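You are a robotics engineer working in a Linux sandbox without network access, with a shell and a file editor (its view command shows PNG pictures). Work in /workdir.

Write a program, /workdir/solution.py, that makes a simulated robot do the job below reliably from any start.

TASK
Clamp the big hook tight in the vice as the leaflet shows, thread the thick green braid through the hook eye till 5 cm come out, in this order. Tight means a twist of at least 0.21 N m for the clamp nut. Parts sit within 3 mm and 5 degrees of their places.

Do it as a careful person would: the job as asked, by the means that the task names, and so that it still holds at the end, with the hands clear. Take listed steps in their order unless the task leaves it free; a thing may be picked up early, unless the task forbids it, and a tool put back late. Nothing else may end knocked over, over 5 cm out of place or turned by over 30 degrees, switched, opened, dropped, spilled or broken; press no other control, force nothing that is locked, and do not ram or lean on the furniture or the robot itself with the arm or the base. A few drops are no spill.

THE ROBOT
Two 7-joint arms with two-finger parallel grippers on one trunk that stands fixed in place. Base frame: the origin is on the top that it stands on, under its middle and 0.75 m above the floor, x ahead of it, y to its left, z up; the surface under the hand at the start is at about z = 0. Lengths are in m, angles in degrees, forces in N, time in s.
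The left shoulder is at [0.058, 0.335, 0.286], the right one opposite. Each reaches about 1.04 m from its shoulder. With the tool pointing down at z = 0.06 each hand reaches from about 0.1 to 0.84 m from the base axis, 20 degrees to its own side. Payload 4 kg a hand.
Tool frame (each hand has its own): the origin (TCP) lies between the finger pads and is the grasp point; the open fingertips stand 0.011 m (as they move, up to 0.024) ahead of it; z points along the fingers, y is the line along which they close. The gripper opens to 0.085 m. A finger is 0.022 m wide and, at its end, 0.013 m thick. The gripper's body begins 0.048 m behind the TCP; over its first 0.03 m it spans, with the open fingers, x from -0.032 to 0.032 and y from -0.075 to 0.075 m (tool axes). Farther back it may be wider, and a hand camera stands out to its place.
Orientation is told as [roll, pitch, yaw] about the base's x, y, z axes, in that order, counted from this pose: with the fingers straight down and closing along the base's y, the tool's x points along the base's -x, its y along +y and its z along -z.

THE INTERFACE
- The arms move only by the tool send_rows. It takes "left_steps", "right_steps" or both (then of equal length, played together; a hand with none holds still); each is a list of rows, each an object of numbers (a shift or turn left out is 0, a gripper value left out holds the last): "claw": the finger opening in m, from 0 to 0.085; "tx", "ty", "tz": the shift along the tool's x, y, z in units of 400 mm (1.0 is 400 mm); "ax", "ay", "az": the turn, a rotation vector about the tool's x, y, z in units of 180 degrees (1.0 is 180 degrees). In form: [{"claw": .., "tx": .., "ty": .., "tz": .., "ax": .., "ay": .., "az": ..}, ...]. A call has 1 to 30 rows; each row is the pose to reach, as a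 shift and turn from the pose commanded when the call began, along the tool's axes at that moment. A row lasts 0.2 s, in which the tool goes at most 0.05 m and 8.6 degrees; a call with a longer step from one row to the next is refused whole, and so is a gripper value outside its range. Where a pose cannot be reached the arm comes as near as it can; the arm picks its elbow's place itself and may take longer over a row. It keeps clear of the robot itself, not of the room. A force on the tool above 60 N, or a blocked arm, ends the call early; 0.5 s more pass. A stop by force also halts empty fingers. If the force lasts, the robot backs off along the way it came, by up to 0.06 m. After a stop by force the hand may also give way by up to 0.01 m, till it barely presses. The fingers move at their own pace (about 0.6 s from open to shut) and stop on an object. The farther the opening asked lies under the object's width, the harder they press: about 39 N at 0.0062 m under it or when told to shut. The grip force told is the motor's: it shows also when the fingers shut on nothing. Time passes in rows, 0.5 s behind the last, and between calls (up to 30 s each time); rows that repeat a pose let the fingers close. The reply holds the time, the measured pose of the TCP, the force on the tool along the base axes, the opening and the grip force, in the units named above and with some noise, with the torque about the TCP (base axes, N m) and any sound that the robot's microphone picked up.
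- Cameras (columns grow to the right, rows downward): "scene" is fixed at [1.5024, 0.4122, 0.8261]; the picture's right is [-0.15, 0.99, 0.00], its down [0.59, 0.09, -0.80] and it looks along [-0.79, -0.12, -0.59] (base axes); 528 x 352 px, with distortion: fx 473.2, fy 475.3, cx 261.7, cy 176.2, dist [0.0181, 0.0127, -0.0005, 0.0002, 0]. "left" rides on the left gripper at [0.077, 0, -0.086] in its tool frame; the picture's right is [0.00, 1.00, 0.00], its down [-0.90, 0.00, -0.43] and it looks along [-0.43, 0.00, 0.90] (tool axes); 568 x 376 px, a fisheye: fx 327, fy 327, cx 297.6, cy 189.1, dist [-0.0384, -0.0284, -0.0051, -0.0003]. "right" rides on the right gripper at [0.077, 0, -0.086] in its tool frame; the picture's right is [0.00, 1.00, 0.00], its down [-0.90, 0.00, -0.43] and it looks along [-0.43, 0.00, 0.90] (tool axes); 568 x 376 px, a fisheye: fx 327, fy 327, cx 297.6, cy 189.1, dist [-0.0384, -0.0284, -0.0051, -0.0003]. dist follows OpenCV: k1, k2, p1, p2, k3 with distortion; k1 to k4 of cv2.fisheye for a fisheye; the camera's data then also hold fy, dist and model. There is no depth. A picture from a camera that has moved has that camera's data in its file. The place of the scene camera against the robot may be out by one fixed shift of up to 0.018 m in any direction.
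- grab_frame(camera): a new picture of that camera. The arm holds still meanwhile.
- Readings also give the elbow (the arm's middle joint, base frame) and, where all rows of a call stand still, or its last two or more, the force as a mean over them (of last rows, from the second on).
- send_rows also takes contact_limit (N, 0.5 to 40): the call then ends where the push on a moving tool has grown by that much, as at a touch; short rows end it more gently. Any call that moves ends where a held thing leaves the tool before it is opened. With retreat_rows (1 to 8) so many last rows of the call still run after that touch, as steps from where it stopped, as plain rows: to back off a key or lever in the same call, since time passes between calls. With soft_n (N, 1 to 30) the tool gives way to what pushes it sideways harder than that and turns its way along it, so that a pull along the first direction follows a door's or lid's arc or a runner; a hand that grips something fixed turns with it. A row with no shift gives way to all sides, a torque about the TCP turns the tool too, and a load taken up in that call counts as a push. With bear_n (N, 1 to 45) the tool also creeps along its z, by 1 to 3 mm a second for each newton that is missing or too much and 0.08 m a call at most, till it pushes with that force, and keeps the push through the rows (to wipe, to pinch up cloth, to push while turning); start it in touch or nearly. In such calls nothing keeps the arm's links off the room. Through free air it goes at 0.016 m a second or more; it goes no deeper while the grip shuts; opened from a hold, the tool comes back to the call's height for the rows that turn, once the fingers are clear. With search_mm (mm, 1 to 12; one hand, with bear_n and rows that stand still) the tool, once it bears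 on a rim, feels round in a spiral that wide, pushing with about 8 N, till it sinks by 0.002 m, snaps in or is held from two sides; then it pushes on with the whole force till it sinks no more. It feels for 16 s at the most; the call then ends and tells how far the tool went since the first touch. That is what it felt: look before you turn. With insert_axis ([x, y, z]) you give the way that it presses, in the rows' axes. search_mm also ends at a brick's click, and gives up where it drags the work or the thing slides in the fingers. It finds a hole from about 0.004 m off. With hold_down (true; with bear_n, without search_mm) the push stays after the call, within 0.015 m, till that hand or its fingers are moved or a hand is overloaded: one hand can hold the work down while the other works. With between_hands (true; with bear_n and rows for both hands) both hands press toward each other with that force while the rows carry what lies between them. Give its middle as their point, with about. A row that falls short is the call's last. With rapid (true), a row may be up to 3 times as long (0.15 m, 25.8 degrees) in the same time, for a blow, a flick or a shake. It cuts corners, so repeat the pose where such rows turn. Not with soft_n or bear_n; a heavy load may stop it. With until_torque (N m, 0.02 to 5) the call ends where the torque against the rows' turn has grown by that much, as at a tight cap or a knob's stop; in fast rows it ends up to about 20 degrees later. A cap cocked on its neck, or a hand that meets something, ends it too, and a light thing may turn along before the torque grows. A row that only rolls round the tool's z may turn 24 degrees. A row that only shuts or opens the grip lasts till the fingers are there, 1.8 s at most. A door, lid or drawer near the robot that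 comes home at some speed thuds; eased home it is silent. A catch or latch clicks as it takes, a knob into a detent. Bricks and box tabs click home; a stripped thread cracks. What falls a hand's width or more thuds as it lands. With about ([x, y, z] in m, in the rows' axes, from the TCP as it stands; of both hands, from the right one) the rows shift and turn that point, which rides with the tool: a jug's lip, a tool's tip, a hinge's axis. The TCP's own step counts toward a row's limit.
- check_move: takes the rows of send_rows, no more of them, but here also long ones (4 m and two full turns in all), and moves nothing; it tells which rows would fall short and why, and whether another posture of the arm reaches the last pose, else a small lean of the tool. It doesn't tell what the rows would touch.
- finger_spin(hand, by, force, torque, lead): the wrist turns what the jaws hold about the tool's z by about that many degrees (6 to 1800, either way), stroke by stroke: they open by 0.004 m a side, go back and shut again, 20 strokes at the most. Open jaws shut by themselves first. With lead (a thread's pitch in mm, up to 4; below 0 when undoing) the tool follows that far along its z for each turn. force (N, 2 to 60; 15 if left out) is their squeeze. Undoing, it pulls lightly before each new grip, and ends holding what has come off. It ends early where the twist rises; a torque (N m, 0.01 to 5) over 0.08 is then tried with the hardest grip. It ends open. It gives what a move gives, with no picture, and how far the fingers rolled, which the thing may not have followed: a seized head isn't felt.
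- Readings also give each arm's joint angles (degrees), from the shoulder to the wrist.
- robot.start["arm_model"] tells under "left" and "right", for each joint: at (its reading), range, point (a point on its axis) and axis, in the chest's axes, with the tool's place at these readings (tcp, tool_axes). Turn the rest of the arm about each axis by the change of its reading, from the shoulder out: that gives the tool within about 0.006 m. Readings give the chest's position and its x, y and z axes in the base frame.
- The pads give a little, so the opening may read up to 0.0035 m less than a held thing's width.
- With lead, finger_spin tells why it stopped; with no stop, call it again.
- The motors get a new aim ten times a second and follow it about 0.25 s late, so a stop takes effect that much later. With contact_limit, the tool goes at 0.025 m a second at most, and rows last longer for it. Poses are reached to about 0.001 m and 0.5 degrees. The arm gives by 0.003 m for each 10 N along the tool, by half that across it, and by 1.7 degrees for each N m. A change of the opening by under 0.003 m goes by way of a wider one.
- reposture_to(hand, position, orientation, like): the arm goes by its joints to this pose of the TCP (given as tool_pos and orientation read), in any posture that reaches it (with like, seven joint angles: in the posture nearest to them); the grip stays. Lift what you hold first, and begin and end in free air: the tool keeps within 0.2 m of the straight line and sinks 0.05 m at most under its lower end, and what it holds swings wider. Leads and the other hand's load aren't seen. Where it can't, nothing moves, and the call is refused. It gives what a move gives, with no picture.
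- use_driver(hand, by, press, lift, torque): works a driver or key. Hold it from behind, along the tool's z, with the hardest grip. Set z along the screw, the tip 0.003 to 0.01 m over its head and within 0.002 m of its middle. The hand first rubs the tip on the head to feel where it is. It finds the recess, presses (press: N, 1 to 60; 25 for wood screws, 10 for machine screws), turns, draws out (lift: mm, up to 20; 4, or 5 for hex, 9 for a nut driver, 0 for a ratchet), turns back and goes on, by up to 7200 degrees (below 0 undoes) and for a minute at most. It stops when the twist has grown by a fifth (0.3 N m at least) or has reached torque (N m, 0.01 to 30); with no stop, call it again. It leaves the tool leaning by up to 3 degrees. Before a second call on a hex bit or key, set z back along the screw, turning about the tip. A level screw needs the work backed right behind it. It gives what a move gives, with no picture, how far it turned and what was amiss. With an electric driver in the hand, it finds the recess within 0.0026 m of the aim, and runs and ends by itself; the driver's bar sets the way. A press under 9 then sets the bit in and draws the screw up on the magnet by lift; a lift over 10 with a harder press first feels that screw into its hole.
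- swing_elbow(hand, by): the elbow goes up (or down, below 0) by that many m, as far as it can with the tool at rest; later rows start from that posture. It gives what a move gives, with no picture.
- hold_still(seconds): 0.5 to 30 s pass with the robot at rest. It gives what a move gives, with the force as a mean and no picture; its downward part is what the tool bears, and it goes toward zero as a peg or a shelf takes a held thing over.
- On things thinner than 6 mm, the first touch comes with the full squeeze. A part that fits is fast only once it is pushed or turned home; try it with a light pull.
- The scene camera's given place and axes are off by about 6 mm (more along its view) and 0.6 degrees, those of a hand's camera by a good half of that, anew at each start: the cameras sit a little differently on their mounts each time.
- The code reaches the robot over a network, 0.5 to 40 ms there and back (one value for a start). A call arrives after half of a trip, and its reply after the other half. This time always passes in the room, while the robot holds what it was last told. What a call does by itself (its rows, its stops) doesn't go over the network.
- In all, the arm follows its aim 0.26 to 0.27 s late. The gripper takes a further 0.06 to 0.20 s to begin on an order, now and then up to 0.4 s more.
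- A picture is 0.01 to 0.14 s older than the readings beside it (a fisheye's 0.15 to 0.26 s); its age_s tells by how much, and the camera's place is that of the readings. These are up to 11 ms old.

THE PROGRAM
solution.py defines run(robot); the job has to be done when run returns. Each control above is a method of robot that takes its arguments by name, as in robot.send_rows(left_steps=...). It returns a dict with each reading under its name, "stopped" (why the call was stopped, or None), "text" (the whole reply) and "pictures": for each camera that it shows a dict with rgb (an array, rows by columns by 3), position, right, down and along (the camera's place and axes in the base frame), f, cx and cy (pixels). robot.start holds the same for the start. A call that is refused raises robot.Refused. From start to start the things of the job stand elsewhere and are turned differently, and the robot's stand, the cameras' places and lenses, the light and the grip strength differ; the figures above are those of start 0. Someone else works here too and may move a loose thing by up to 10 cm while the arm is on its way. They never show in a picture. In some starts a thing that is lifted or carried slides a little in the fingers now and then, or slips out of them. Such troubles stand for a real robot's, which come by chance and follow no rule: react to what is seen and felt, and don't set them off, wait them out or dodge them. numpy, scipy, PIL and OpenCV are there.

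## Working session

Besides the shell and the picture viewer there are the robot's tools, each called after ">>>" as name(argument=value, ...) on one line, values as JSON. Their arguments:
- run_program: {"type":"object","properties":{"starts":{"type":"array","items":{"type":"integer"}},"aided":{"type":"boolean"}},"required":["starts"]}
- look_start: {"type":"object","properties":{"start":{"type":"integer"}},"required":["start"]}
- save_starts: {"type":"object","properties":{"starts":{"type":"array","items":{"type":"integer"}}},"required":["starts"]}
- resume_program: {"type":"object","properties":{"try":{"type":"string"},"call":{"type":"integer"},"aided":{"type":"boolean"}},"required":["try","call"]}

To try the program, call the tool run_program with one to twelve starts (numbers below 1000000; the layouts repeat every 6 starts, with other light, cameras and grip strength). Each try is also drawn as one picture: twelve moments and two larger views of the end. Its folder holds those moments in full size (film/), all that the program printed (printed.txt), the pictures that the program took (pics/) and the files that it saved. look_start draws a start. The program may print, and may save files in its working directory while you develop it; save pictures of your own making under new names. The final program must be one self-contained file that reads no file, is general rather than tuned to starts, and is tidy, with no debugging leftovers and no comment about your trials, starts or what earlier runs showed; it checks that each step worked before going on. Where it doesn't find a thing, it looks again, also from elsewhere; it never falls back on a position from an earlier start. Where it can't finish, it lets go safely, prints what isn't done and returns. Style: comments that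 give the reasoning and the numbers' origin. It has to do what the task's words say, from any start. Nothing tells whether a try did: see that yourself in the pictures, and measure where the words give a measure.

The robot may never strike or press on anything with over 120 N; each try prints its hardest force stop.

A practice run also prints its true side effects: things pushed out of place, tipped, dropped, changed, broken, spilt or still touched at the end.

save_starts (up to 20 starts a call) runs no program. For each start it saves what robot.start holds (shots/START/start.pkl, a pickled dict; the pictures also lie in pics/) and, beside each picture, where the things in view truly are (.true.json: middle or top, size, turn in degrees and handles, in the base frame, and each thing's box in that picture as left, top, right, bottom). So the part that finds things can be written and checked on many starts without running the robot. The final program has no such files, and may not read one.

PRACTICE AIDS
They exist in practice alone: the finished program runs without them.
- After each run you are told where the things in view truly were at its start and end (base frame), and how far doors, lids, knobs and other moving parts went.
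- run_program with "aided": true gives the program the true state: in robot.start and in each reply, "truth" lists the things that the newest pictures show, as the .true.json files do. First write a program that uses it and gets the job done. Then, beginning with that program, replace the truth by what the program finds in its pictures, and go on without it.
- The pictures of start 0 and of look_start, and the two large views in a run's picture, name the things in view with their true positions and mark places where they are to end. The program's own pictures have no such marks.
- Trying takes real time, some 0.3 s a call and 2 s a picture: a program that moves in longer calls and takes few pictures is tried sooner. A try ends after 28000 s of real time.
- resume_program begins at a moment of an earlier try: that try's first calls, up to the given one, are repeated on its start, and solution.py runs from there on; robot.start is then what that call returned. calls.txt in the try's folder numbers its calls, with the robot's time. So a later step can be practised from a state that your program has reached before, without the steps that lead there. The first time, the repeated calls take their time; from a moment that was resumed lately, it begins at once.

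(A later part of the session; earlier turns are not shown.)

```bash
cd /workdir; python - <<'E'
import cv2,numpy as np
a=cv2.imread('runs/056_start745610/film.png')
c=a[810:960,910:1060]; s=a[900:1000,130:260]
cv2.imwrite('v/a.png',np.hstack([cv2.resize(np.clip(c*1.5,0,255).astype(np.uint8),(600,600),interpolation=cv2.INTER_CUBIC),cv2.resize(np.clip(s*2.,0,255).astype(np.uint8),(780,600),interpolation=cv2.INTER_CUBIC)]))
E
grep -H "STEP nip r" runs/04[4-8]*/log.txt | cut -c6-170 | awk '{print $1, $NF, NF-4}' | tr '\n' ';'; echo; grep -l "braid slipped" runs/*/printed.txt | tr '\n' ' '
```

```text
044_start118/log.txt:STEP 1.7/2.0 2;044_start119/log.txt:STEP 1.5/3.2 3;044_start120/log.txt:STEP 1.6/1.8 4;044_start121/log.txt:STEP 1.7/1.8 3;044_start122/log.txt:STEP 1.5/1.9 1;044_start123/log.txt:STEP 1.6/1.6 5;044_start124/log.txt:STEP 1.5/2.8 1;044_start125/log.txt:STEP 1.7/2.5 1;044_start126/log.txt:STEP 1.1/2.6 4;044_start127/log.txt:STEP 1.8/1.6 1;044_start341/log.txt:STEP 1.2/1.7 3;044_start341/log.txt:STEP 1.7/3.2 2;046_start243/log.txt:STEP 1.6/1.5 3;046_start328/log.txt:STEP 1.6/2.3 2;046_start328/log.txt:STEP 1.7/2.0 2;046_start341/log.txt:STEP 1.9/1.6 4;046_start341/log.txt:STEP 0.9/10.5 1;047_start243/log.txt:STEP 1.6/2.1 2;047_start243/log.txt:STEP 1.6/1.5 1;047_start290/log.txt:STEP 1.4/2.5 1;047_start290/log.txt:STEP 0.9/0.1 1;047_start290/log.txt:STEP 0.8/0.0 7;047_start290/log.txt:STEP 1.0/2.7 1;047_start328/log.txt:STEP 1.6/1.5 1;047_start337/log.txt:STEP 1.6/1.4 4;047_start337/log.txt:STEP 1.4/2.3 1;047_start340/log.txt:STEP 1.5/2.0 1;047_start340/log.txt:STEP 1.7/1.5 2;048_start128/log.txt:STEP 1.5/2.1 1;048_start129/log.txt:STEP 1.3/1.5 2;048_start130/log.txt:STEP 1.3/2.4 5;048_start131/log.txt:STEP 1.3/1.3 7;048_start132/log.txt:STEP 1.7/1.6 1;048_start133/log.txt:STEP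 1.4/1.7 2;048_start134/log.txt:STEP 1.3/2.8 2;048_start135/log.txt:STEP 1.5/1.7 1;048_start136/log.txt:STEP 1.6/3.0 2;048_start137/log.txt:STEP 1.3/3.1 1;048_start138/log.txt:STEP 1.7/1.9 1;048_start139/log.txt:STEP 1.6/2.1 5;
runs/024_start30/printed.txt runs/025_start25/printed.txt runs/026_start26/printed.txt 
```

View /workdir/v/a.png

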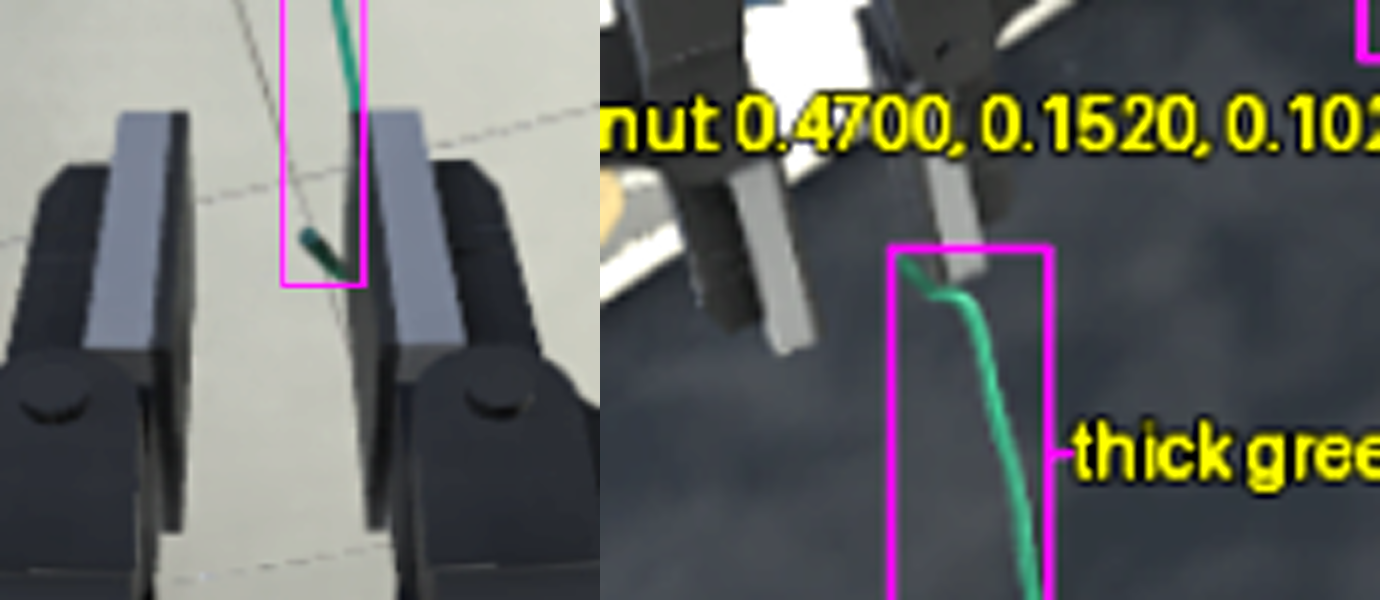

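```bash
cd /workdir; for r in 044_start341 046_start341; do echo == $r; cat runs/$r/printed.txt; awk '/STEP feed/{f=1} f' runs/$r/log.txt | grep "STEP\| r send\| pic " | cut -c1-175 | sed -E 's/ T \[[^]]*\]//; s/ q \[.*//' | tail -42; done | cut -c1-160 | tail -60; grep -H "left the tool" runs/02[4-6]*/log.txt | cut -c1-200 | head
```

```text
STEP lower_onto  -> False #644
STEP pick  -> None #645
STEP bring_end  -> None #645
 pic 143l_survey #648
 pic 144l_survey #651
 pic 145l_survey #655
 pic 146l_survey #658
STEP search  -> line [ 47.84 -31.21 -76.73] .. [ 39.37   7.48 -84.66] len 41.5 #658
 pic 147l_pick #661
 pic 148l_pick #664
STEP lower_onto  -> False #669
STEP pick  -> None #670
STEP bring_end  -> None #670
STEP thread RAISED Trouble('the braid does not stay in the eye')
STEP rest_right  -> None #670
STEP clear_hands  -> None #671
== 046_start341
The hook is clamped tight and the braid hangs through its eye.
  #247 pinch r send_r 514.2 [ 72.18 -78.89  83.4 ] [-36.  -54.7 155.6] F [-0.7 -0.1  0.1] w 0.0158 0.0
  #248 pinch r send_r 515.0 [ 72.04 -78.75  83.3 ] [-36.4 -54.3 155.9] F [0.2 0.4 0.3] w 0.0158 0.1
  #249 pinch r send_r 516.7 [ 72.82 -48.7   84.8 ] [-35.7 -54.  155.4] F [0.2 0.4 0.3] w 0.0158 0.1
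STEP nip right True 2.4/0.0 2.2/0.0 2.0/0.1 1.9/1.6
STEP pinch  -> 0.005 #261
STEP hand_over  -> 0.005 #263
STEP bring_end  -> 0.005 #263
  #264 draw r send_r 535.4 [ 68.29 -79.39  72.6 ] [-36.3 -54.5 155.8] F [-0.4 -0.3  0.1] w 0.0019 0.9
STEP let_go  -> None #266
  #267 rest_right r send_r 538.6 [ 69.   -79.53  72.4 ] [-36.2 -54.5 155.8] F [ 0.7 -0.5 -0.7] w 0.016 0.1
  #268 rest_right r send_r 539.5 [  63.21 -111.21   77.5 ] [-36.2 -54.5 155.7] F [-1.  -0.5 -0.3] w 0.016 0.1
  #269 rest_right r send_r 544.1 [-236.67 -219.08  282.5 ] [ -10.6   13.3 -105.7] F [ 0.9 -0.3  0.1] w 0.016 0.0
  #270 rest_right r send_r 545.9 [-336.3  -234.01  330.7 ] [  0.   -0.2 -59.7] F [-0.4  0.6  0.6] w 0.016 0.0
STEP rest_right  -> None #270
 pic 54l_end_through_eye #273 [[230, 82, -68], [-15, -17, -41], [-15, -17, -41]]
 pic 55l_end_through_eye #276 [[230, 82, -68], [-15, -17, -41], [-15, -17, -41]]
 pic 56l_end_through_eye #279 [[230, 82, -68], [-15, -17, -41], [-15, -17, -41]]
STEP end_through_eye  -> line [-14.9  -16.38 -42.04] .. [0. 0. 0.] len 50.2 #279
  #280 pinch r send_r 563.0 [  25.52 -161.49  182.2 ] [-42.6 -41.4 167.9] F [-0.4 -2.9 -2.2] w 0.0152 0.0
  #281 pinch r send_r 565.0 [ 63.13 -74.79  69.1 ] [-36.8 -54.5 156.1] F [ 1.1 -0.2  1.3] w 0.0158 0.0
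  #282 pinch r send_r 565.7 [ 62.35 -76.    69.5 ] [-35.7 -54.3 155.3] F [0.1 0.1 0.1] w 0.0158 0.1
  #283 pinch r send_r 566.5 [ 60.3  -75.22  68.7 ] [-36.  -54.7 155.6] F [-0.1 -0.5 -1. ] w 0.0158 0.1
  #284 pinch r send_r 567.2 [ 60.8  -76.28  69.2 ] [-36.  -54.6 155.6] F [ 0.3 -1.2 -0.5] w 0.0158 0.1
  #285 pinch r send_r 569.2 [ 61.22 -44.88  68.9 ] [-36.1 -54.7 155.7] F [ 0.5 -0.6 -0.9] w 0.0158 0.0
STEP nip right True 0.9/10.5
STEP pinch  -> 0.032 #288
  #289 draw r send_r 574.7 [ 68.86 -87.31  70.2 ] [-36.  -54.3 155.7] F [-0.1  0.2  0.1] w 0.0009 10.2
  #290 draw r send_r 575.9 [ 68.01 -72.46  58.9 ] [-19.3 -43.1 138.5] F [-1.9 -2.2 -5.7] w 0.0009 10.0
STEP draw  -> None #290
STEP let_go  -> None #292
  #293 rest_right r send_r 578.7 [ 70.27 -73.17  63.9 ] [-19.1 -42.2 138.8] F [ 0.1  0.  -0.2] w 0.0159 0.2
  #294 rest_right r send_r 579.6 [  64.05 -102.73   68.  ] [-19.  -42.2 138.9] F [-0.1 -0.2  0.2] w 0.0159 0.1
  #295 rest_right r send_r 584.3 [-237.58 -217.45  281.2 ] [  -7.4    9.9 -106.7] F [-0.2 -0.4 -0.3] w 0.0159 0.1
  #296 rest_right r send_r 586.0 [-335.09 -233.09  331.5 ] [  0.   -0.3 -60. ] F [-0.1  0.   0.5] w 0.0159 0.0
STEP rest_right  -> None #296
 pic 57l_end_through_eye #299 [[225, 84, -68], [0, -1, -3], [-9, -32, -66]]
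 pic 58l_end_through_eye #302 [[225, 84, -68], [0, -1, -3], [-9, -32, -66]]
 pic 59l_end_through_eye #305 [[225, 84, -68], [0, -1, -3], [-9, -32, -66]]
STEP end_through_eye  -> line [ -8.76 -29.98 -68.75] .. [0. 0. 0.] len 79.0 #305
STEP thread  -> None #305
STEP rest_right  -> None #305
STEP clear_hands  -> None #306
```

```bash
cd /workdir && ls && cat mk.sh && wc -l parts/* && diff -r parts parts_054 && echo same
```

```text
dev
final.py
mk.sh
parts
parts_014
parts_019
parts_027
parts_031
parts_044
parts_047
parts_048
parts_054
pics
runs
shots
solution.py
start0
v
#!/bin/bash
cd /workdir; cat parts/a_head.py parts/b_vision.py parts/c_find.py parts/d_braid.py parts/e_hand.py parts/f_job.py > final.py
cat final.py "$@" > solution.py; python -m pyflakes final.py 2>/dev/null; python -c "import ast;ast.parse(open('solution.py').read())"
   99 parts/a_head.py
  309 parts/b_vision.py
  193 parts/c_find.py
  135 parts/d_braid.py
  188 parts/e_hand.py
  645 parts/f_job.py
 1569 total
same
```

```bash
cd /workdir && cat parts/f_job.py
```

```text
# ---------------------------------------------------------------- the work place

TRIES = 5
RIGHT_REST = Pose([0.40, -0.25, 0.33], facing(120))
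LEFT_REST = Pose([0.60, 0.40, 0.30], facing(-95))
LEFT_READY = Pose([0.46, 0.58, 0.38], facing(180))
# The joints at RIGHT_REST and LEFT_READY with the elbow up.  An arm whose elbow stands out
# to the side runs out of travel in its first joint at the vice.
RIGHT_JOINTS, LEFT_JOINTS = (14, 10, 0, 90, 0, 80, 106), (-20, 25, 20, 70, -10, 85, -140)
# Places to look for the vice from, as x, y and heading, high over all that stands on the table.
HIGH_LOOKS = ((0.55, 0.42, 160), (0.60, 0.25, 70), (0.55, 0.10, 0), (0.55, 0.58, -90))
# Places to look for loose things from, in the vice's frame: over the board, then round the vice.
LOW_LOOKS = ((0.26, 0.02, 180), (0.24, -0.01, 0), (0.12, -0.03, -45), (0.17, 0.06, 45),
             (0.02, -0.07, -90), (0.36, 0.08, -90))
# Heading, lean and distance of the pictures that calibrate a camera: all round the vice, as far
# as a wrist turns, and from two distances, without which a shift along the view would not show.
ROUND_THE_VICE = ((85, 20, 0.26), (40, 0, 0.21), (0, 25, 0.21), (-45, 0, 0.21),
                  (-90, -25, 0.21), (-90, 10, 0.21), (-140, -25, 0.26))
HOVER = 0.045       # from this far above its grasp a thing is in full view
LOW = 0.065         # at this TCP height a load passes 12 mm over the tallest thing on the board
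PINCH = 0.016       # the fingers' opening round the braid


class Bench:
    """The two hands, the vice that they work at, and the ways of looking and taking there."""

    def __init__(self, robot):
        readings = dict(robot.start)
        self.left, self.right = Hand(robot, "left", readings), Hand(robot, "right", readings)
        self.vice = None
        self.leaflet = None         # points of it, in the base frame
        self.seated = []            # the parts that are on the vice
        self.taken_from = None      # the left hand's pose when it took what it now holds

    @property
    def obstacles(self):
        """Points of what stands high enough to be in a hand's way."""
        head = np.vstack([grid(*HEAD)] + [part.seat(part.body) for part in self.seated])
        return np.vstack([self.vice(head), self.leaflet])

    def locate_vice(self):
        """Blue things on the floor do not fit two pictures, 6 cm apart, at one place."""
        for x, y, heading in HIGH_LOOKS:
            first, second = map(find_vice, self.left.look_twice(Pose([x, y, 0.33], facing(heading)), -0.06))
            if first and second and np.linalg.norm(first.pos - second.pos) < 0.015:
                return second
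        raise Trouble("the vice is not to be seen")

    def follow_vice(self, views):
        """The vice stands loose, so each look at it counts; tells whether it is still about its place."""
        vice, share, _ = fit_shape(views, base_shape, self.vice, (8, 8, 0), (0, 0, 5))
        moved = self.vice.inverse() @ vice
        # Such a fit errs by up to 1 mm and 0.3 degrees, and finds two thirds of the outline.
        if share > 0.45 and (np.linalg.norm(moved.pos) > 1.3 * MM or abs(moved.yaw) > 0.8):
            self.vice = vice
        return share > 0.45

    def get_bearings(self):
        """Find the vice, and on it how each camera sits."""
        for hand, place, joints in ((self.right, RIGHT_REST, RIGHT_JOINTS), (self.left, LEFT_READY, LEFT_JOINTS)):
            hand.rise(max(0.38 - hand.pose.pos[2], 0))      # going by its joints, it may sink by 5 cm
            hand.take_posture(place, joints)
        self.vice = self.locate_vice()
        # Both hands come and go on the vice's open side, away from the leaflet behind it.
        self.left.move(self.vice @ Pose([0.16, -0.02, 0.32], facing(65)))
        self.vice = self.calibrate(self.left)
        self.left.move(LEFT_REST)
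        self.right.move(self.vice @ Pose([-0.08, -0.13, 0.28], facing(75)))
        self.calibrate(self.right)
        self.right.move(self.vice @ Pose([-0.12, -0.24, 0.28], facing(-90)), RIGHT_REST)
        # The leaflet's foot is 7 cm behind the stud, and it leans away by 35 degrees.
        self.leaflet = self.vice(grid([-0.3, 0, 0], [0.07, 0, 0.3], 0.01) @ turn(X, -35).T + 0.07 * Y)

    def calibrate(self, hand):
        """Correct the hand's camera mount; returns the vice's frame as that camera sees it."""
        views = []
        for shift, round_trip in ((0, ROUND_THE_VICE), (15, ROUND_THE_VICE[::-1])):
            for heading, lean, distance in round_trip:
                rot = self.vice.rot @ facing(heading + shift, lean)
                hand.move(hand.looking_at(self.vice(0.08 * Z), rot, distance))
                views.append(hand.look())
            mount, agreeing = find_mount(views, hand.mount)
            for view in views:
                view.camera = view.tool @ mount
            vice, _, _ = fit_shape(views, base_shape, self.vice, (14, 14, 0), (0, 0, 5))
            vice, share, depth = fit_shape(views, base_shape, vice, (3, 3, 0), (0, 0, 2), depth=4)
            if agreeing > 200 and share > 0.5:
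                hand.mount = mount.shifted(depth * mount.rot[:, 2])
                return vice
        raise Trouble(f"the {hand.side} camera's pictures of the vice do not agree")

    def survey(self):
        """Pairs of pictures of the table, 6 cm apart, from one place after the other."""
        for x, y, heading in LOW_LOOKS:
            yield self.left.look_twice(self.vice @ Pose([x, y, 0.21], facing(heading)), -0.06, WIDE)

    def look_round(self, point, distance):
        """Pictures of a place at the vice from three sides; asked again, from three others."""
        for shift in (0, 20):
            views = []
            for heading, lean in ((0, 0), (-45, -20), (-90, -25)):
                rot = self.vice.rot @ facing(heading + shift, lean)
                self.left.travel(self.left.looking_at(point, rot, distance), opening=WIDE)
                views.append(self.left.look())
            yield views

    def way_in(self, tips, headings, opening, reach, obstacles):
        """The left hand's pose with the fingers' lowest edge at `tips`, or None if there is none.

        The hand leans only as far as the arm's length or the vice demand, on the whole way down.
        """
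        for lean in sorted(range(33, -34, -3), key=abs):
            for heading in headings:
                rot = facing(heading, lean)
                tool = holding(reach * Z, tips + 11 * MM * abs(rot[2, 0]) * Z, rot)
                way = [tool.shifted(up * Z) for up in np.linspace(0, CLEAR - tool.pos[2], 6)]
                if self.left.reaches(way[-1]) and all(hand_gap(p, opening, obstacles) > 3 * MM for p in way):
                    return tool
        return None

    def hover(self, grasp, opening):
        """Two pictures from over a grasp, the first from the side away from the vice if that is in reach."""
        side = np.copysign(0.03, grasp.rot[:, 1] @ (grasp.pos - self.vice.pos))
        if not self.left.reaches(grasp.shifted((CLEAR - grasp.pos[2]) * Z) @ Pose(side * Y)):
            side = -side
        # At least half open, the fingers do not hide what they are to take.
        return self.left.look_twice(grasp.shifted(HOVER * Z), side, max(opening, 0.05))

    def lower_onto(self, grasp, opening, spare):
        """Feel down to a grasp; tells whether the left hand came within `spare` of it."""
        hand, ready = self.left, grasp.shifted(0.025 * Z)
        if not hand.move(ready, opening=opening, step=0.005, touch=5):
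            hand.settle(ready)
            hand.move(grasp, step=0.005, touch=5)
        return hand.pose.pos[2] < grasp.pos[2] + spare

    def carry(self, goal):
        """Bring a load to its place over the vice, keeping it low and over free ground on the way.

        The vice's axis runs over the board's free middle, well away from the table's edge.
        The vice and the hook in it need 13 cm of room.
        """
        here, goal = (self.vice.inverse() @ pose for pose in (self.left.pose, goal))
        run, lane = here.pos[0] - goal.pos[0], Pose([goal.pos[0], goal.pos[1] + 0.01, LOW], goal.rot)
        if run > 0.16:
            way = [Pose([*here.pos[:2], LOW], here.rot), Pose(lane.pos + max(run - 0.05, 0.16) * X, here.rot),
                   lane.shifted(0.16 * X), goal.shifted(0.13 * X)]
        else:
            way = [Pose([*here.pos[:2], goal.pos[2]], here.rot)]
        self.left.move(*(self.vice @ pose for pose in way + [goal]), step=0.025)

    def shift(self, goal):
        """Take a load to a place over the board, going high only where the vice is in the way."""
        hand, obstacles = self.left, self.obstacles
        up = hand.pose.shifted(max(goal.pos[2] - hand.pose.pos[2], 0) * Z)
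        if all(hand_gap(pose, hand.reading("width"), obstacles) > 0.015 for pose in hand.plan([up, goal], 0.02)):
            hand.move(up, goal, step=0.02)
        else:
            hand.travel(goal, step=0.025)

    def let_go(self):
        self.left.grip(min(self.left.reading("width") + 0.016, WIDE))
        self.taken_from = None
        self.left.rise(0.05)

    def put_back(self):
        """Lay what the left hand holds where it was taken from."""
        try:
            self.left.travel(self.taken_from.shifted(0.025 * Z), step=0.025)
            self.left.move(self.taken_from, step=0.005, touch=4)
        except Slipped:
            pass
        self.let_go()

    def rest_right(self):
        """Let the right hand go, and take it out by the vice's open side."""
        if self.right.reading("width") < PINCH / 2:
            self.right.grip(PINCH)
            self.right.move(self.right.pose.shifted(self.vice.rot @ [-0.005, -0.03, 0.005]), step=0.02)
        if np.linalg.norm(self.right.pose.pos - RIGHT_REST.pos) > 0.02:
            self.right.move(self.right.pose.shifted(self.vice.rot @ [-0.04, -0.07, 0.08]), RIGHT_REST)

    def clear_hands(self):
        """Leave both hands open, empty and away from the work."""
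        try:
            if self.vice:
                self.rest_right()
            if self.taken_from:
                self.put_back()
            self.left.travel(LEFT_REST, opening=WIDE)
        except Slipped:         # braid that clung to a pad has come off
            self.clear_hands()


# ---------------------------------------------------------------- clamping the hook

TORQUE = 0.3        # N m; 0.21 are asked, and the reading's noise is 0.02
PITCH = 1.25        # mm, of the M8 stud


class Clamping:
    """Hook, disc and nut onto the vice, in the leaflet's order."""

    def __init__(self, bench):
        self.bench, self.hand = bench, bench.left
        self.home = None        # the hook's pose on its two rests, which stand at x = -5 and 45 mm

    def search(self, part):
        """Where a part lies.  Its print on the leaflet does not fit both pictures at one place."""
        def borne(place):
            """As low as the table, board and rests, or fallen onto the vice's head."""
            on_head = np.linalg.norm(place - self.bench.vice(PLATE_TOP * Z)) < 0.05 and place[2] > PLATE_TOP - 0.008
            return on_head or -0.006 < place[2] < 0.035

        best, best_share = None, 0.35
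        for views in self.bench.survey():
            for guess in part.guesses(views[1]):
                pose, share = part.fit_lying(views, guess)
                if share > best_share and borne(pose.pos):
                    best, best_share = pose, share
            if best_share > 0.5:
                break
        if not best:
            raise Trouble(f"the {part.name} is not to be found")
        self.home = self.home or best
        return best

    def grasp(self, part, pose, attempt):
        """The hand's pose for taking a part.  The fingers come down over a rest or the stud only if they must."""
        rests = self.home([[x, y, -5 * MM] for x in (-5 * MM, 45 * MM) for y in np.linspace(-0.029, 0.029, 9)])
        stud = self.bench.vice(circle(4 * MM, STUD_TOP, 8)[0])
        for obstacles in (np.vstack([self.bench.obstacles, rests, stud]), self.bench.obstacles):
            for tips, headings in part.grasps(pose, self.hand.shoulder, attempt):
                tool = self.bench.way_in(tips, headings, part.opening, part.reach, obstacles)
                if tool:
                    return tool
        raise Trouble(f"the hand cannot get at the {part.name}")

    def pick(self, part, pose, attempt):
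        """Take a part; returns its pose in the tool's frame, or None if it was not got."""
        hand = self.hand
        # It may have been moved meanwhile, so only the close pictures count.
        pose, share = part.fit_lying(self.bench.hover(self.grasp(part, pose, attempt), part.opening), pose)
        if share < 0.45:
            return None
        # The ground may stop the fingers up to 6 mm early; the part's top would stop them at 10 mm.
        if self.bench.lower_onto(self.grasp(part, pose, attempt), part.opening, spare=7 * MM):
            hand.grip(0)
            if hand.holds(part):
                self.bench.taken_from = hand.pose
                return part.in_fingers(hand.pose.inverse() @ pose)
            hand.grip(part.opening)
        hand.rise(HOVER)
        return None

    def set_down(self, part, held):
        """Lay the held part where it can be taken properly: the hook on its rests, the others on the board's middle."""
        middle = Pose([*self.home([0.095, 0.055, 0])[:2], BOARD_TOP], turn(Z, self.home.yaw - 90))
        goal = (self.home if part is HOOK else middle) @ held.inverse()
        self.bench.shift(goal.shifted(0.03 * Z))
        self.hand.move(goal, step=0.005, touch=4)
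        self.bench.let_go()

    def put(self, part, held):
        """Lower the held part onto its seat; tells whether it got there."""
        hand, bench = self.hand, self.bench
        above = Pose((STUD_TOP + 0.014) * Z, part.seat.rot)
        bench.carry(bench.vice @ above @ held.inverse())
        for _ in range(3):
            view = hand.look()
            if not hand.holds(part):
                raise Slipped()
            if not bench.follow_vice([view]):
                bench.vice = bench.locate_vice()
                hand.travel(bench.vice @ above @ held.inverse(), step=0.025)
                continue
            # The part may have slid in the fingers on the way, or on the try before.
            pose, share = part.fit_held(view, view.tool @ held)
            if share > 0.35:
                held = view.tool.inverse() @ pose
            high, over, goal = (bench.vice @ place @ held.inverse() for place in (
                above, part.seat.shifted((part.entry + 6 * MM) * Z), part.seat.shifted(-5 * MM * Z)))
            hand.move(high, over, step=0.01)
            hand.settle(over)
            for _ in range(3):
                free = hand.reading("contact_force")
                hand.move(goal, step=0.003, touch=4)
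                if hand.pose.pos[2] < goal.pos[2] + 8 * MM:
< truncated lines 289-348 >
...     # The fingertips stay 5 mm above the nut's foot, and so above the disc.
            grasp = holding(NUT.reach * Z, vice((nut.pos[2] + 5 * MM) * Z), vice.rot @ facing(-45))
            hand.travel(grasp.shifted(0.025 * Z), opening=NUT.opening)
            if not self.bench.lower_onto(grasp, NUT.opening, spare=3 * MM):
                raise Trouble("the fingers do not get round the nut")
            hand.settle(grasp)
            # The nut has 8 mm, or 6.4 turns, to go, and each stroke loses a little.
            for _ in range(4):
                if hand.call("finger_spin", hand=hand.side, by=1080, force=15, torque=TORQUE, lead=PITCH):
                    break
            hand.move(Pose(hand.pose.pos, grasp.rot))       # back to where the wrist has room
            firm = self.resists()
            self.bench.let_go()
            nut = self.inspect(NUT)
            if not nut:
                raise Trouble("the nut is no longer on the stud")
            if firm and nut.pos[2] < DISC.seat.pos[2] + DISC.height + 2 * MM:
                return
        raise Trouble("the nut does not come tight")


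# ---------------------------------------------------------------- threading the braid

# The hands' axes at the eye, in the vice's frame; the braid goes through toward -y.  The left
# hand leans back, against the stub's droop, and tips away from the nut.  The right one comes from
# the side with its camera below, and stands up near the table; it tips toward its shoulder, for reach.
FEEDING = turn(Y, 10) @ facing(-90, 20)
DRAWING = turn(Z, -10) @ turn(Y, -20) @ facing(-90, -60)
LAYING = turn(Z, -10) @ turn(Y, -10) @ facing(-90, -32)
OUTLET = np.array([11 * MM, 0, 14.5 * MM])      # where the braid leaves the left fingers
INLET = np.array([-6 * MM, 0, TIP])             # where it enters the right ones
GRIP_AT = 34 * MM       # this far from the tip, the fingers fit between the braid's two rests
DEPTH = 8 * MM          # of the braid between the pads; the rests leave 13 mm under it
DRAWN = 0.08            # with so much out, the tip reaches the vice's base and cannot run back
ENOUGH = 0.06           # 5 cm are asked; the pictures may show 5 mm too much


def raised(end):
    """Whether an end lies nearer to the height of the rests than to that of the board."""
    return bool(along(end, np.linspace(0, GRIP_AT))[:, 2].mean() > (BOARD_TOP + REST_TOP) / 2 + MM)


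class Threading:
    """The left hand pushes a short stub of braid through the eye, the right one pulls it on."""

    def __init__(self, bench):
        self.bench, self.left, self.right = bench, bench.left, bench.right
        self.eye = self.out = self.steel = None
        self.rests = None       # a frame on the braid's rests: z along the fingers, x toward the tip
        self.tried = []         # the tips of the ends that the hand has gone for

    def find_eye(self):
        guess = self.bench.vice @ HOOK.seat @ Pose(EYE)
        for views in self.bench.look_round(guess.pos, 0.175):
            pose, share, _ = fit_shape(views, about(EYE, eye_shape), guess, (4, 4, 3), (0, 3, 3))
            if share > 0.4:
                self.eye, self.out = Pose(pose.pos, guess.rot), -guess.rot[:, 1]
                self.steel = self.eye(HOOK.body - EYE)
                return
        raise Trouble("the hook's eye is not in its place")

    def grip_at(self, end):
        """How far from its tip an end is taken.  One that has to go onto the rests first needs no stub."""
        return GRIP_AT if not self.rests or (raised(end) and length(end) > GRIP_AT + 0.015) else 0.014

    def grasp(self, end):
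        """The left hand's pose for taking an end, the camera over the tip, or None."""
        if length(end) < self.grip_at(end) + 0.005:
            return None
        before, place, behind = along(end, self.grip_at(end) + np.array([-0.01, 0, 0.01]))
        return self.bench.way_in(place - DEPTH * Z, [bearing(before - behind)], 0.012, TIP, self.bench.obstacles)

    def search(self):
        """An end of the braid that can be taken: a raised one first, else the one tried least."""
        def rank(end):
            tries = sum(np.linalg.norm(end[0] - tip) < 0.02 for tip in self.tried)
            return tries - 3 * (raised(end) and self.grip_at(end) == GRIP_AT), -length(end)

        def on_free_ground(tip, view):
            """On the board or as low as the table, and short of the stamp and tub, 0.3 m off the vice's axis."""
            top = 0.035 if on_wood(view, tip + circle(0.012, 0)[0]).mean() > 0.5 else 0.016
            return -0.012 < tip[2] < top and self.bench.vice.inverse()(tip)[1] < 0.22

        ends = []
        for views in self.bench.survey():
            ends += [end for end in ends_in_space(*views) if on_free_ground(end[0], views[1]) and self.grasp(end)]
            # Untouched, the braid has a raised end, though glare may hide it from one side.
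            if ends and min(map(rank, ends))[0] < (1 if self.tried else 0):
                break
        if not ends:
            raise Trouble("no end of the braid can be got at")
        return min(ends, key=rank)

    def pick(self, seen):
        """Take an end with the left hand.

        Returns where in the tool's frame the braid's point at GRIP_AT then is, or None.
        """
        first, second = self.bench.hover(self.grasp(seen), 0.012)
        # From afar a glint on the braid can pass for its tip, so the true tip may lie farther on.
        onward = unit(seen[0] - along(seen, 0.02))
        end = max((end for end in ends_in_space(second, first) if np.linalg.norm(end - seen[0], axis=1).min() < 0.02
                   and (end[0] - seen[0]) @ onward > -0.02 and self.grasp(end)), key=length, default=None)
        self.tried.append(seen[0])
        if end is None or not self.bench.lower_onto(self.grasp(end), 0.012, spare=DEPTH + 5 * MM):
            self.left.rise(HOVER)
            return None
        grip_at = self.grip_at(end)
        place = along(end, grip_at)
        if not self.rests and raised(end):
            self.rests = Pose([*place[:2], REST_TOP + MM], self.grasp(end).rot)
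        level = min(self.left.pose.inverse()(place)[2], TIP - MM)
        # The fingertips' very edge holds only under the full squeeze.
        if level > TIP - DEPTH / 2 or not self.left.nip():
            self.left.grip(0)
        self.bench.taken_from = self.left.pose
        return np.array([grip_at - GRIP_AT, 0, level])

    def lay_on_rests(self, held):
        """Drag the end onto its rests from behind, so that the braid trails straight, and let go."""
        hand, goal = self.left, self.rests @ Pose(-held)
        behind, over = (goal @ Pose(-back * X - 0.018 * Z) for back in (0.09, 0))
        self.bench.shift(behind)
        hand.move(over, step=0.015)
        hand.move(goal, step=0.005, touch=4)
        self.bench.let_go()

    def measure_stub(self):
        """The braid that stands out of the left fingers, tip first, in the tool's frame, or None.

        The left camera sees it from above and the right one from the side.
        """
        vice = self.bench.vice
        show = holding(OUTLET, vice([0.19, 0.02, 0.15]), vice.rot @ turn(Z, 45) @ FEEDING)
        self.left.travel(show, step=0.025)
        for rot in (facing(55, 65), facing(50, 52)):
            watch = self.right.looking_at(show(OUTLET + 0.012 * X), vice.rot @ rot, 0.14, upward=20)
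            away = (watch @ Pose(-0.1 * Z)).shifted(0.05 * Z)
            self.right.move(away, watch, opening=PINCH)
            top, side = self.left.look(), self.right.look()
            self.right.move(away)
            for end in ends_in_space(top, side):
                stub = top.tool.inverse()(end)
                # It begins between the pads, at whatever depth they hold it.
                if stub[0, 0] > OUTLET[0] + 6 * MM and np.all(np.abs(stub[-1] - OUTLET) < [0.007, 0.004, 0.014]):
                    return stub
        return None

    def way_through(self, stub):
        """The left hand's poses that bring one point of the stub after the other to the eye's middle.

        There are none for a stub that is too short, too long or too crooked.
        """
        ahead = unit(stub[0] - along(stub, 14 * MM))
        rot = self.eye.rot @ FEEDING
        # The eye takes a stub that is 20 degrees askew; the hand turns for what is more.
        askew = bearing(self.eye.rot.T @ rot @ ahead) + 90
        rot = turn(Z, np.clip(askew, -20, 20) - askew) @ rot
        poses = [holding(point, self.eye.pos, rot) for point in along(stub, np.arange(0, length(stub), MM))]
        poses = [pose for pose in poses if hand_gap(pose, 0, self.steel) > 3.5 * MM]
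        # The right fingers need 12 mm of it; a 10 mm eye of 3 mm wire is shut to it beyond 50 degrees.
        if not 12 < len(poses) < 40 or angle_between(rot @ ahead, self.out) > 50:
            return []
        return [holding(stub[0] + 8 * MM * ahead, self.eye.pos, rot)] + poses[::-3][::-1]

    def feed(self, stub, way):
        """Push the stub through the eye; tells whether it passed."""
        hand = self.left
        hand.move(way[0].shifted(0.04 * Z - 0.015 * self.out), step=0.025)
        hand.move(way[0], step=0.015)
        hand.settle(way[0])
        hand.move(*way[1:], touch=3)
        # A stub that has met the ring, or slid in the fingers, misses its place by 3 mm, or 9 pixels.
        view = hand.look()
        tip = view.project(way[-1](stub[0]))
        return any(np.linalg.norm(line[0] - tip) < 9 for line in braid_ends(view))

    def pinch(self, end):
        """Take as much of the end with the right fingers as they can get.

        Returns how far from the tip they hold it, or None if they have missed it.
        """
        hand, rot, options = self.right, self.eye.rot @ DRAWING, []
        depths = np.arange(0, min(length(end), 0.045), MM)
        points = along(end, depths)
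        for depth, point in zip(depths, points):
            for inset in (0, 4 * MM, 8 * MM):
                tool = holding(INLET - inset * Z, point, rot)
                local = tool.inverse()(points)
                between = (np.abs(local[:, 0]) < 10 * MM) & (local[:, 2] < TIP - MM)
                # Lower than 3 cm under the eye, the camera would meet the table.
                if between.any() and (point - self.eye.pos) @ self.out > 0 and point[2] > self.eye.pos[2] - 0.03:
                    tool = tool @ Pose(local[between, 1].mean() * Y)
                    if hand_gap(tool, PINCH, self.steel) > 3.5 * MM:
                        options.append((between.sum(), depth, inset, tool))
        if not options:
            return None
        _, depth, _, tool = max(options)
        ready = tool.shifted(0.03 * self.out)
        hand.move(ready.shifted(0.08 * self.out + 0.1 * Z), ready.shifted(0.04 * self.out + 0.02 * Z), ready,
                  opening=PINCH)
        hand.settle(ready)
        hand.move(tool, step=0.005, touch=3)
        if hand.nip():
            return depth
        self.bench.rest_right()
        return None

    def hand_over(self):
        """Get the braid from the left hand through the eye into the right one.

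        Returns how far from the tip that holds it, or None if the left hand still has it.
        """
        for _ in range(3):
            stub = self.measure_stub()
            way = [] if stub is None else self.way_through(stub)
            if not way:
                return None
            depth = self.pinch(self.left.pose(stub)) if self.feed(stub, way) else None
            if depth is not None:
                self.left.grip(PINCH)
                self.bench.taken_from = None
                self.left.move(self.left.pose @ Pose(-0.04 * Z), step=0.02)
                return depth
            self.left.move(self.left.pose.shifted(-0.03 * self.out), step=0.01)
        return None

    def draw(self, depth):
        """Pull the braid out, and bring the end down before letting go, so that it does not swing back."""
        span = DRAWN - depth
        level, down = (span * turn(X, degrees) @ -Y for degrees in (18, 53))
        if not self.right.move(holding(INLET, self.eye(level), self.eye.rot @ DRAWING), step=0.005, touch=8):
            self.right.move(holding(INLET, self.eye(0.96 * down), self.eye.rot @ LAYING), step=0.01)

    def end_through_eye(self):
        """The braid that hangs out of the eye, farthest point first, or None."""
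        for views in self.bench.look_round(self.eye(-0.025 * Z), 0.2):
            line = line_through(views, self.eye)
            if len(line) > 3:
                return self.eye(line[::-1])
        return None

    def bring_end(self):
        """Get an end through the eye into the right hand; returns how far from the tip that holds it."""
        held = self.pick(self.search())
        if held is None:
            return None
        # Taken from flat ground the braid creeps out of the fingertips, so it goes by way of its rests.
        ready = held[0] == 0 and held[2] <= TIP - DEPTH / 2
        from_tip = self.hand_over() if ready or not self.rests else None
        if from_tip is None:
            self.bench.rest_right()
            if self.rests:
                self.lay_on_rests(held)
            else:
                self.bench.put_back()
        return from_tip

    def thread(self):
        self.find_eye()
        end, unseen = None, False       # what hangs out of the eye, and whether that may have changed
        for _ in range(3 * TRIES):
            try:
                if unseen:
                    self.bench.let_go()
                    self.bench.rest_right()
                    end, unseen = self.end_through_eye(), False
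                if end is not None and np.linalg.norm(end[0] - self.eye.pos) > ENOUGH:
                    return
                from_tip = self.bring_end() if end is None else self.pinch(end)
                if from_tip is not None:
                    self.draw(from_tip)
                unseen = from_tip is not None or end is not None
            except Slipped:
                print("The braid slipped out of the fingers.")
                unseen = True
        raise Trouble("the braid does not stay in the eye")


def run(robot):
    bench = Bench(robot)
    clamping = Clamping(bench)
    steps = [("finding the vice", bench.get_bearings),
             ("laying the hook in the vice", lambda: clamping.mount(HOOK)),
             ("putting the disc on", lambda: clamping.mount(DISC)),
             ("tightening the nut", clamping.tighten),
             ("threading the braid", Threading(bench).thread)]
    try:
        while steps:
            steps[0][1]()
            del steps[0]
        print("The hook is clamped tight and the braid hangs through its eye.")
    except Trouble as trouble:
        print(f"Not done: {', '.join(name for name, _ in steps)} ({trouble}).")
    try:
        bench.clear_hands()
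    except Trouble as trouble:
        print(f"The hands are not clear ({trouble}).")
```

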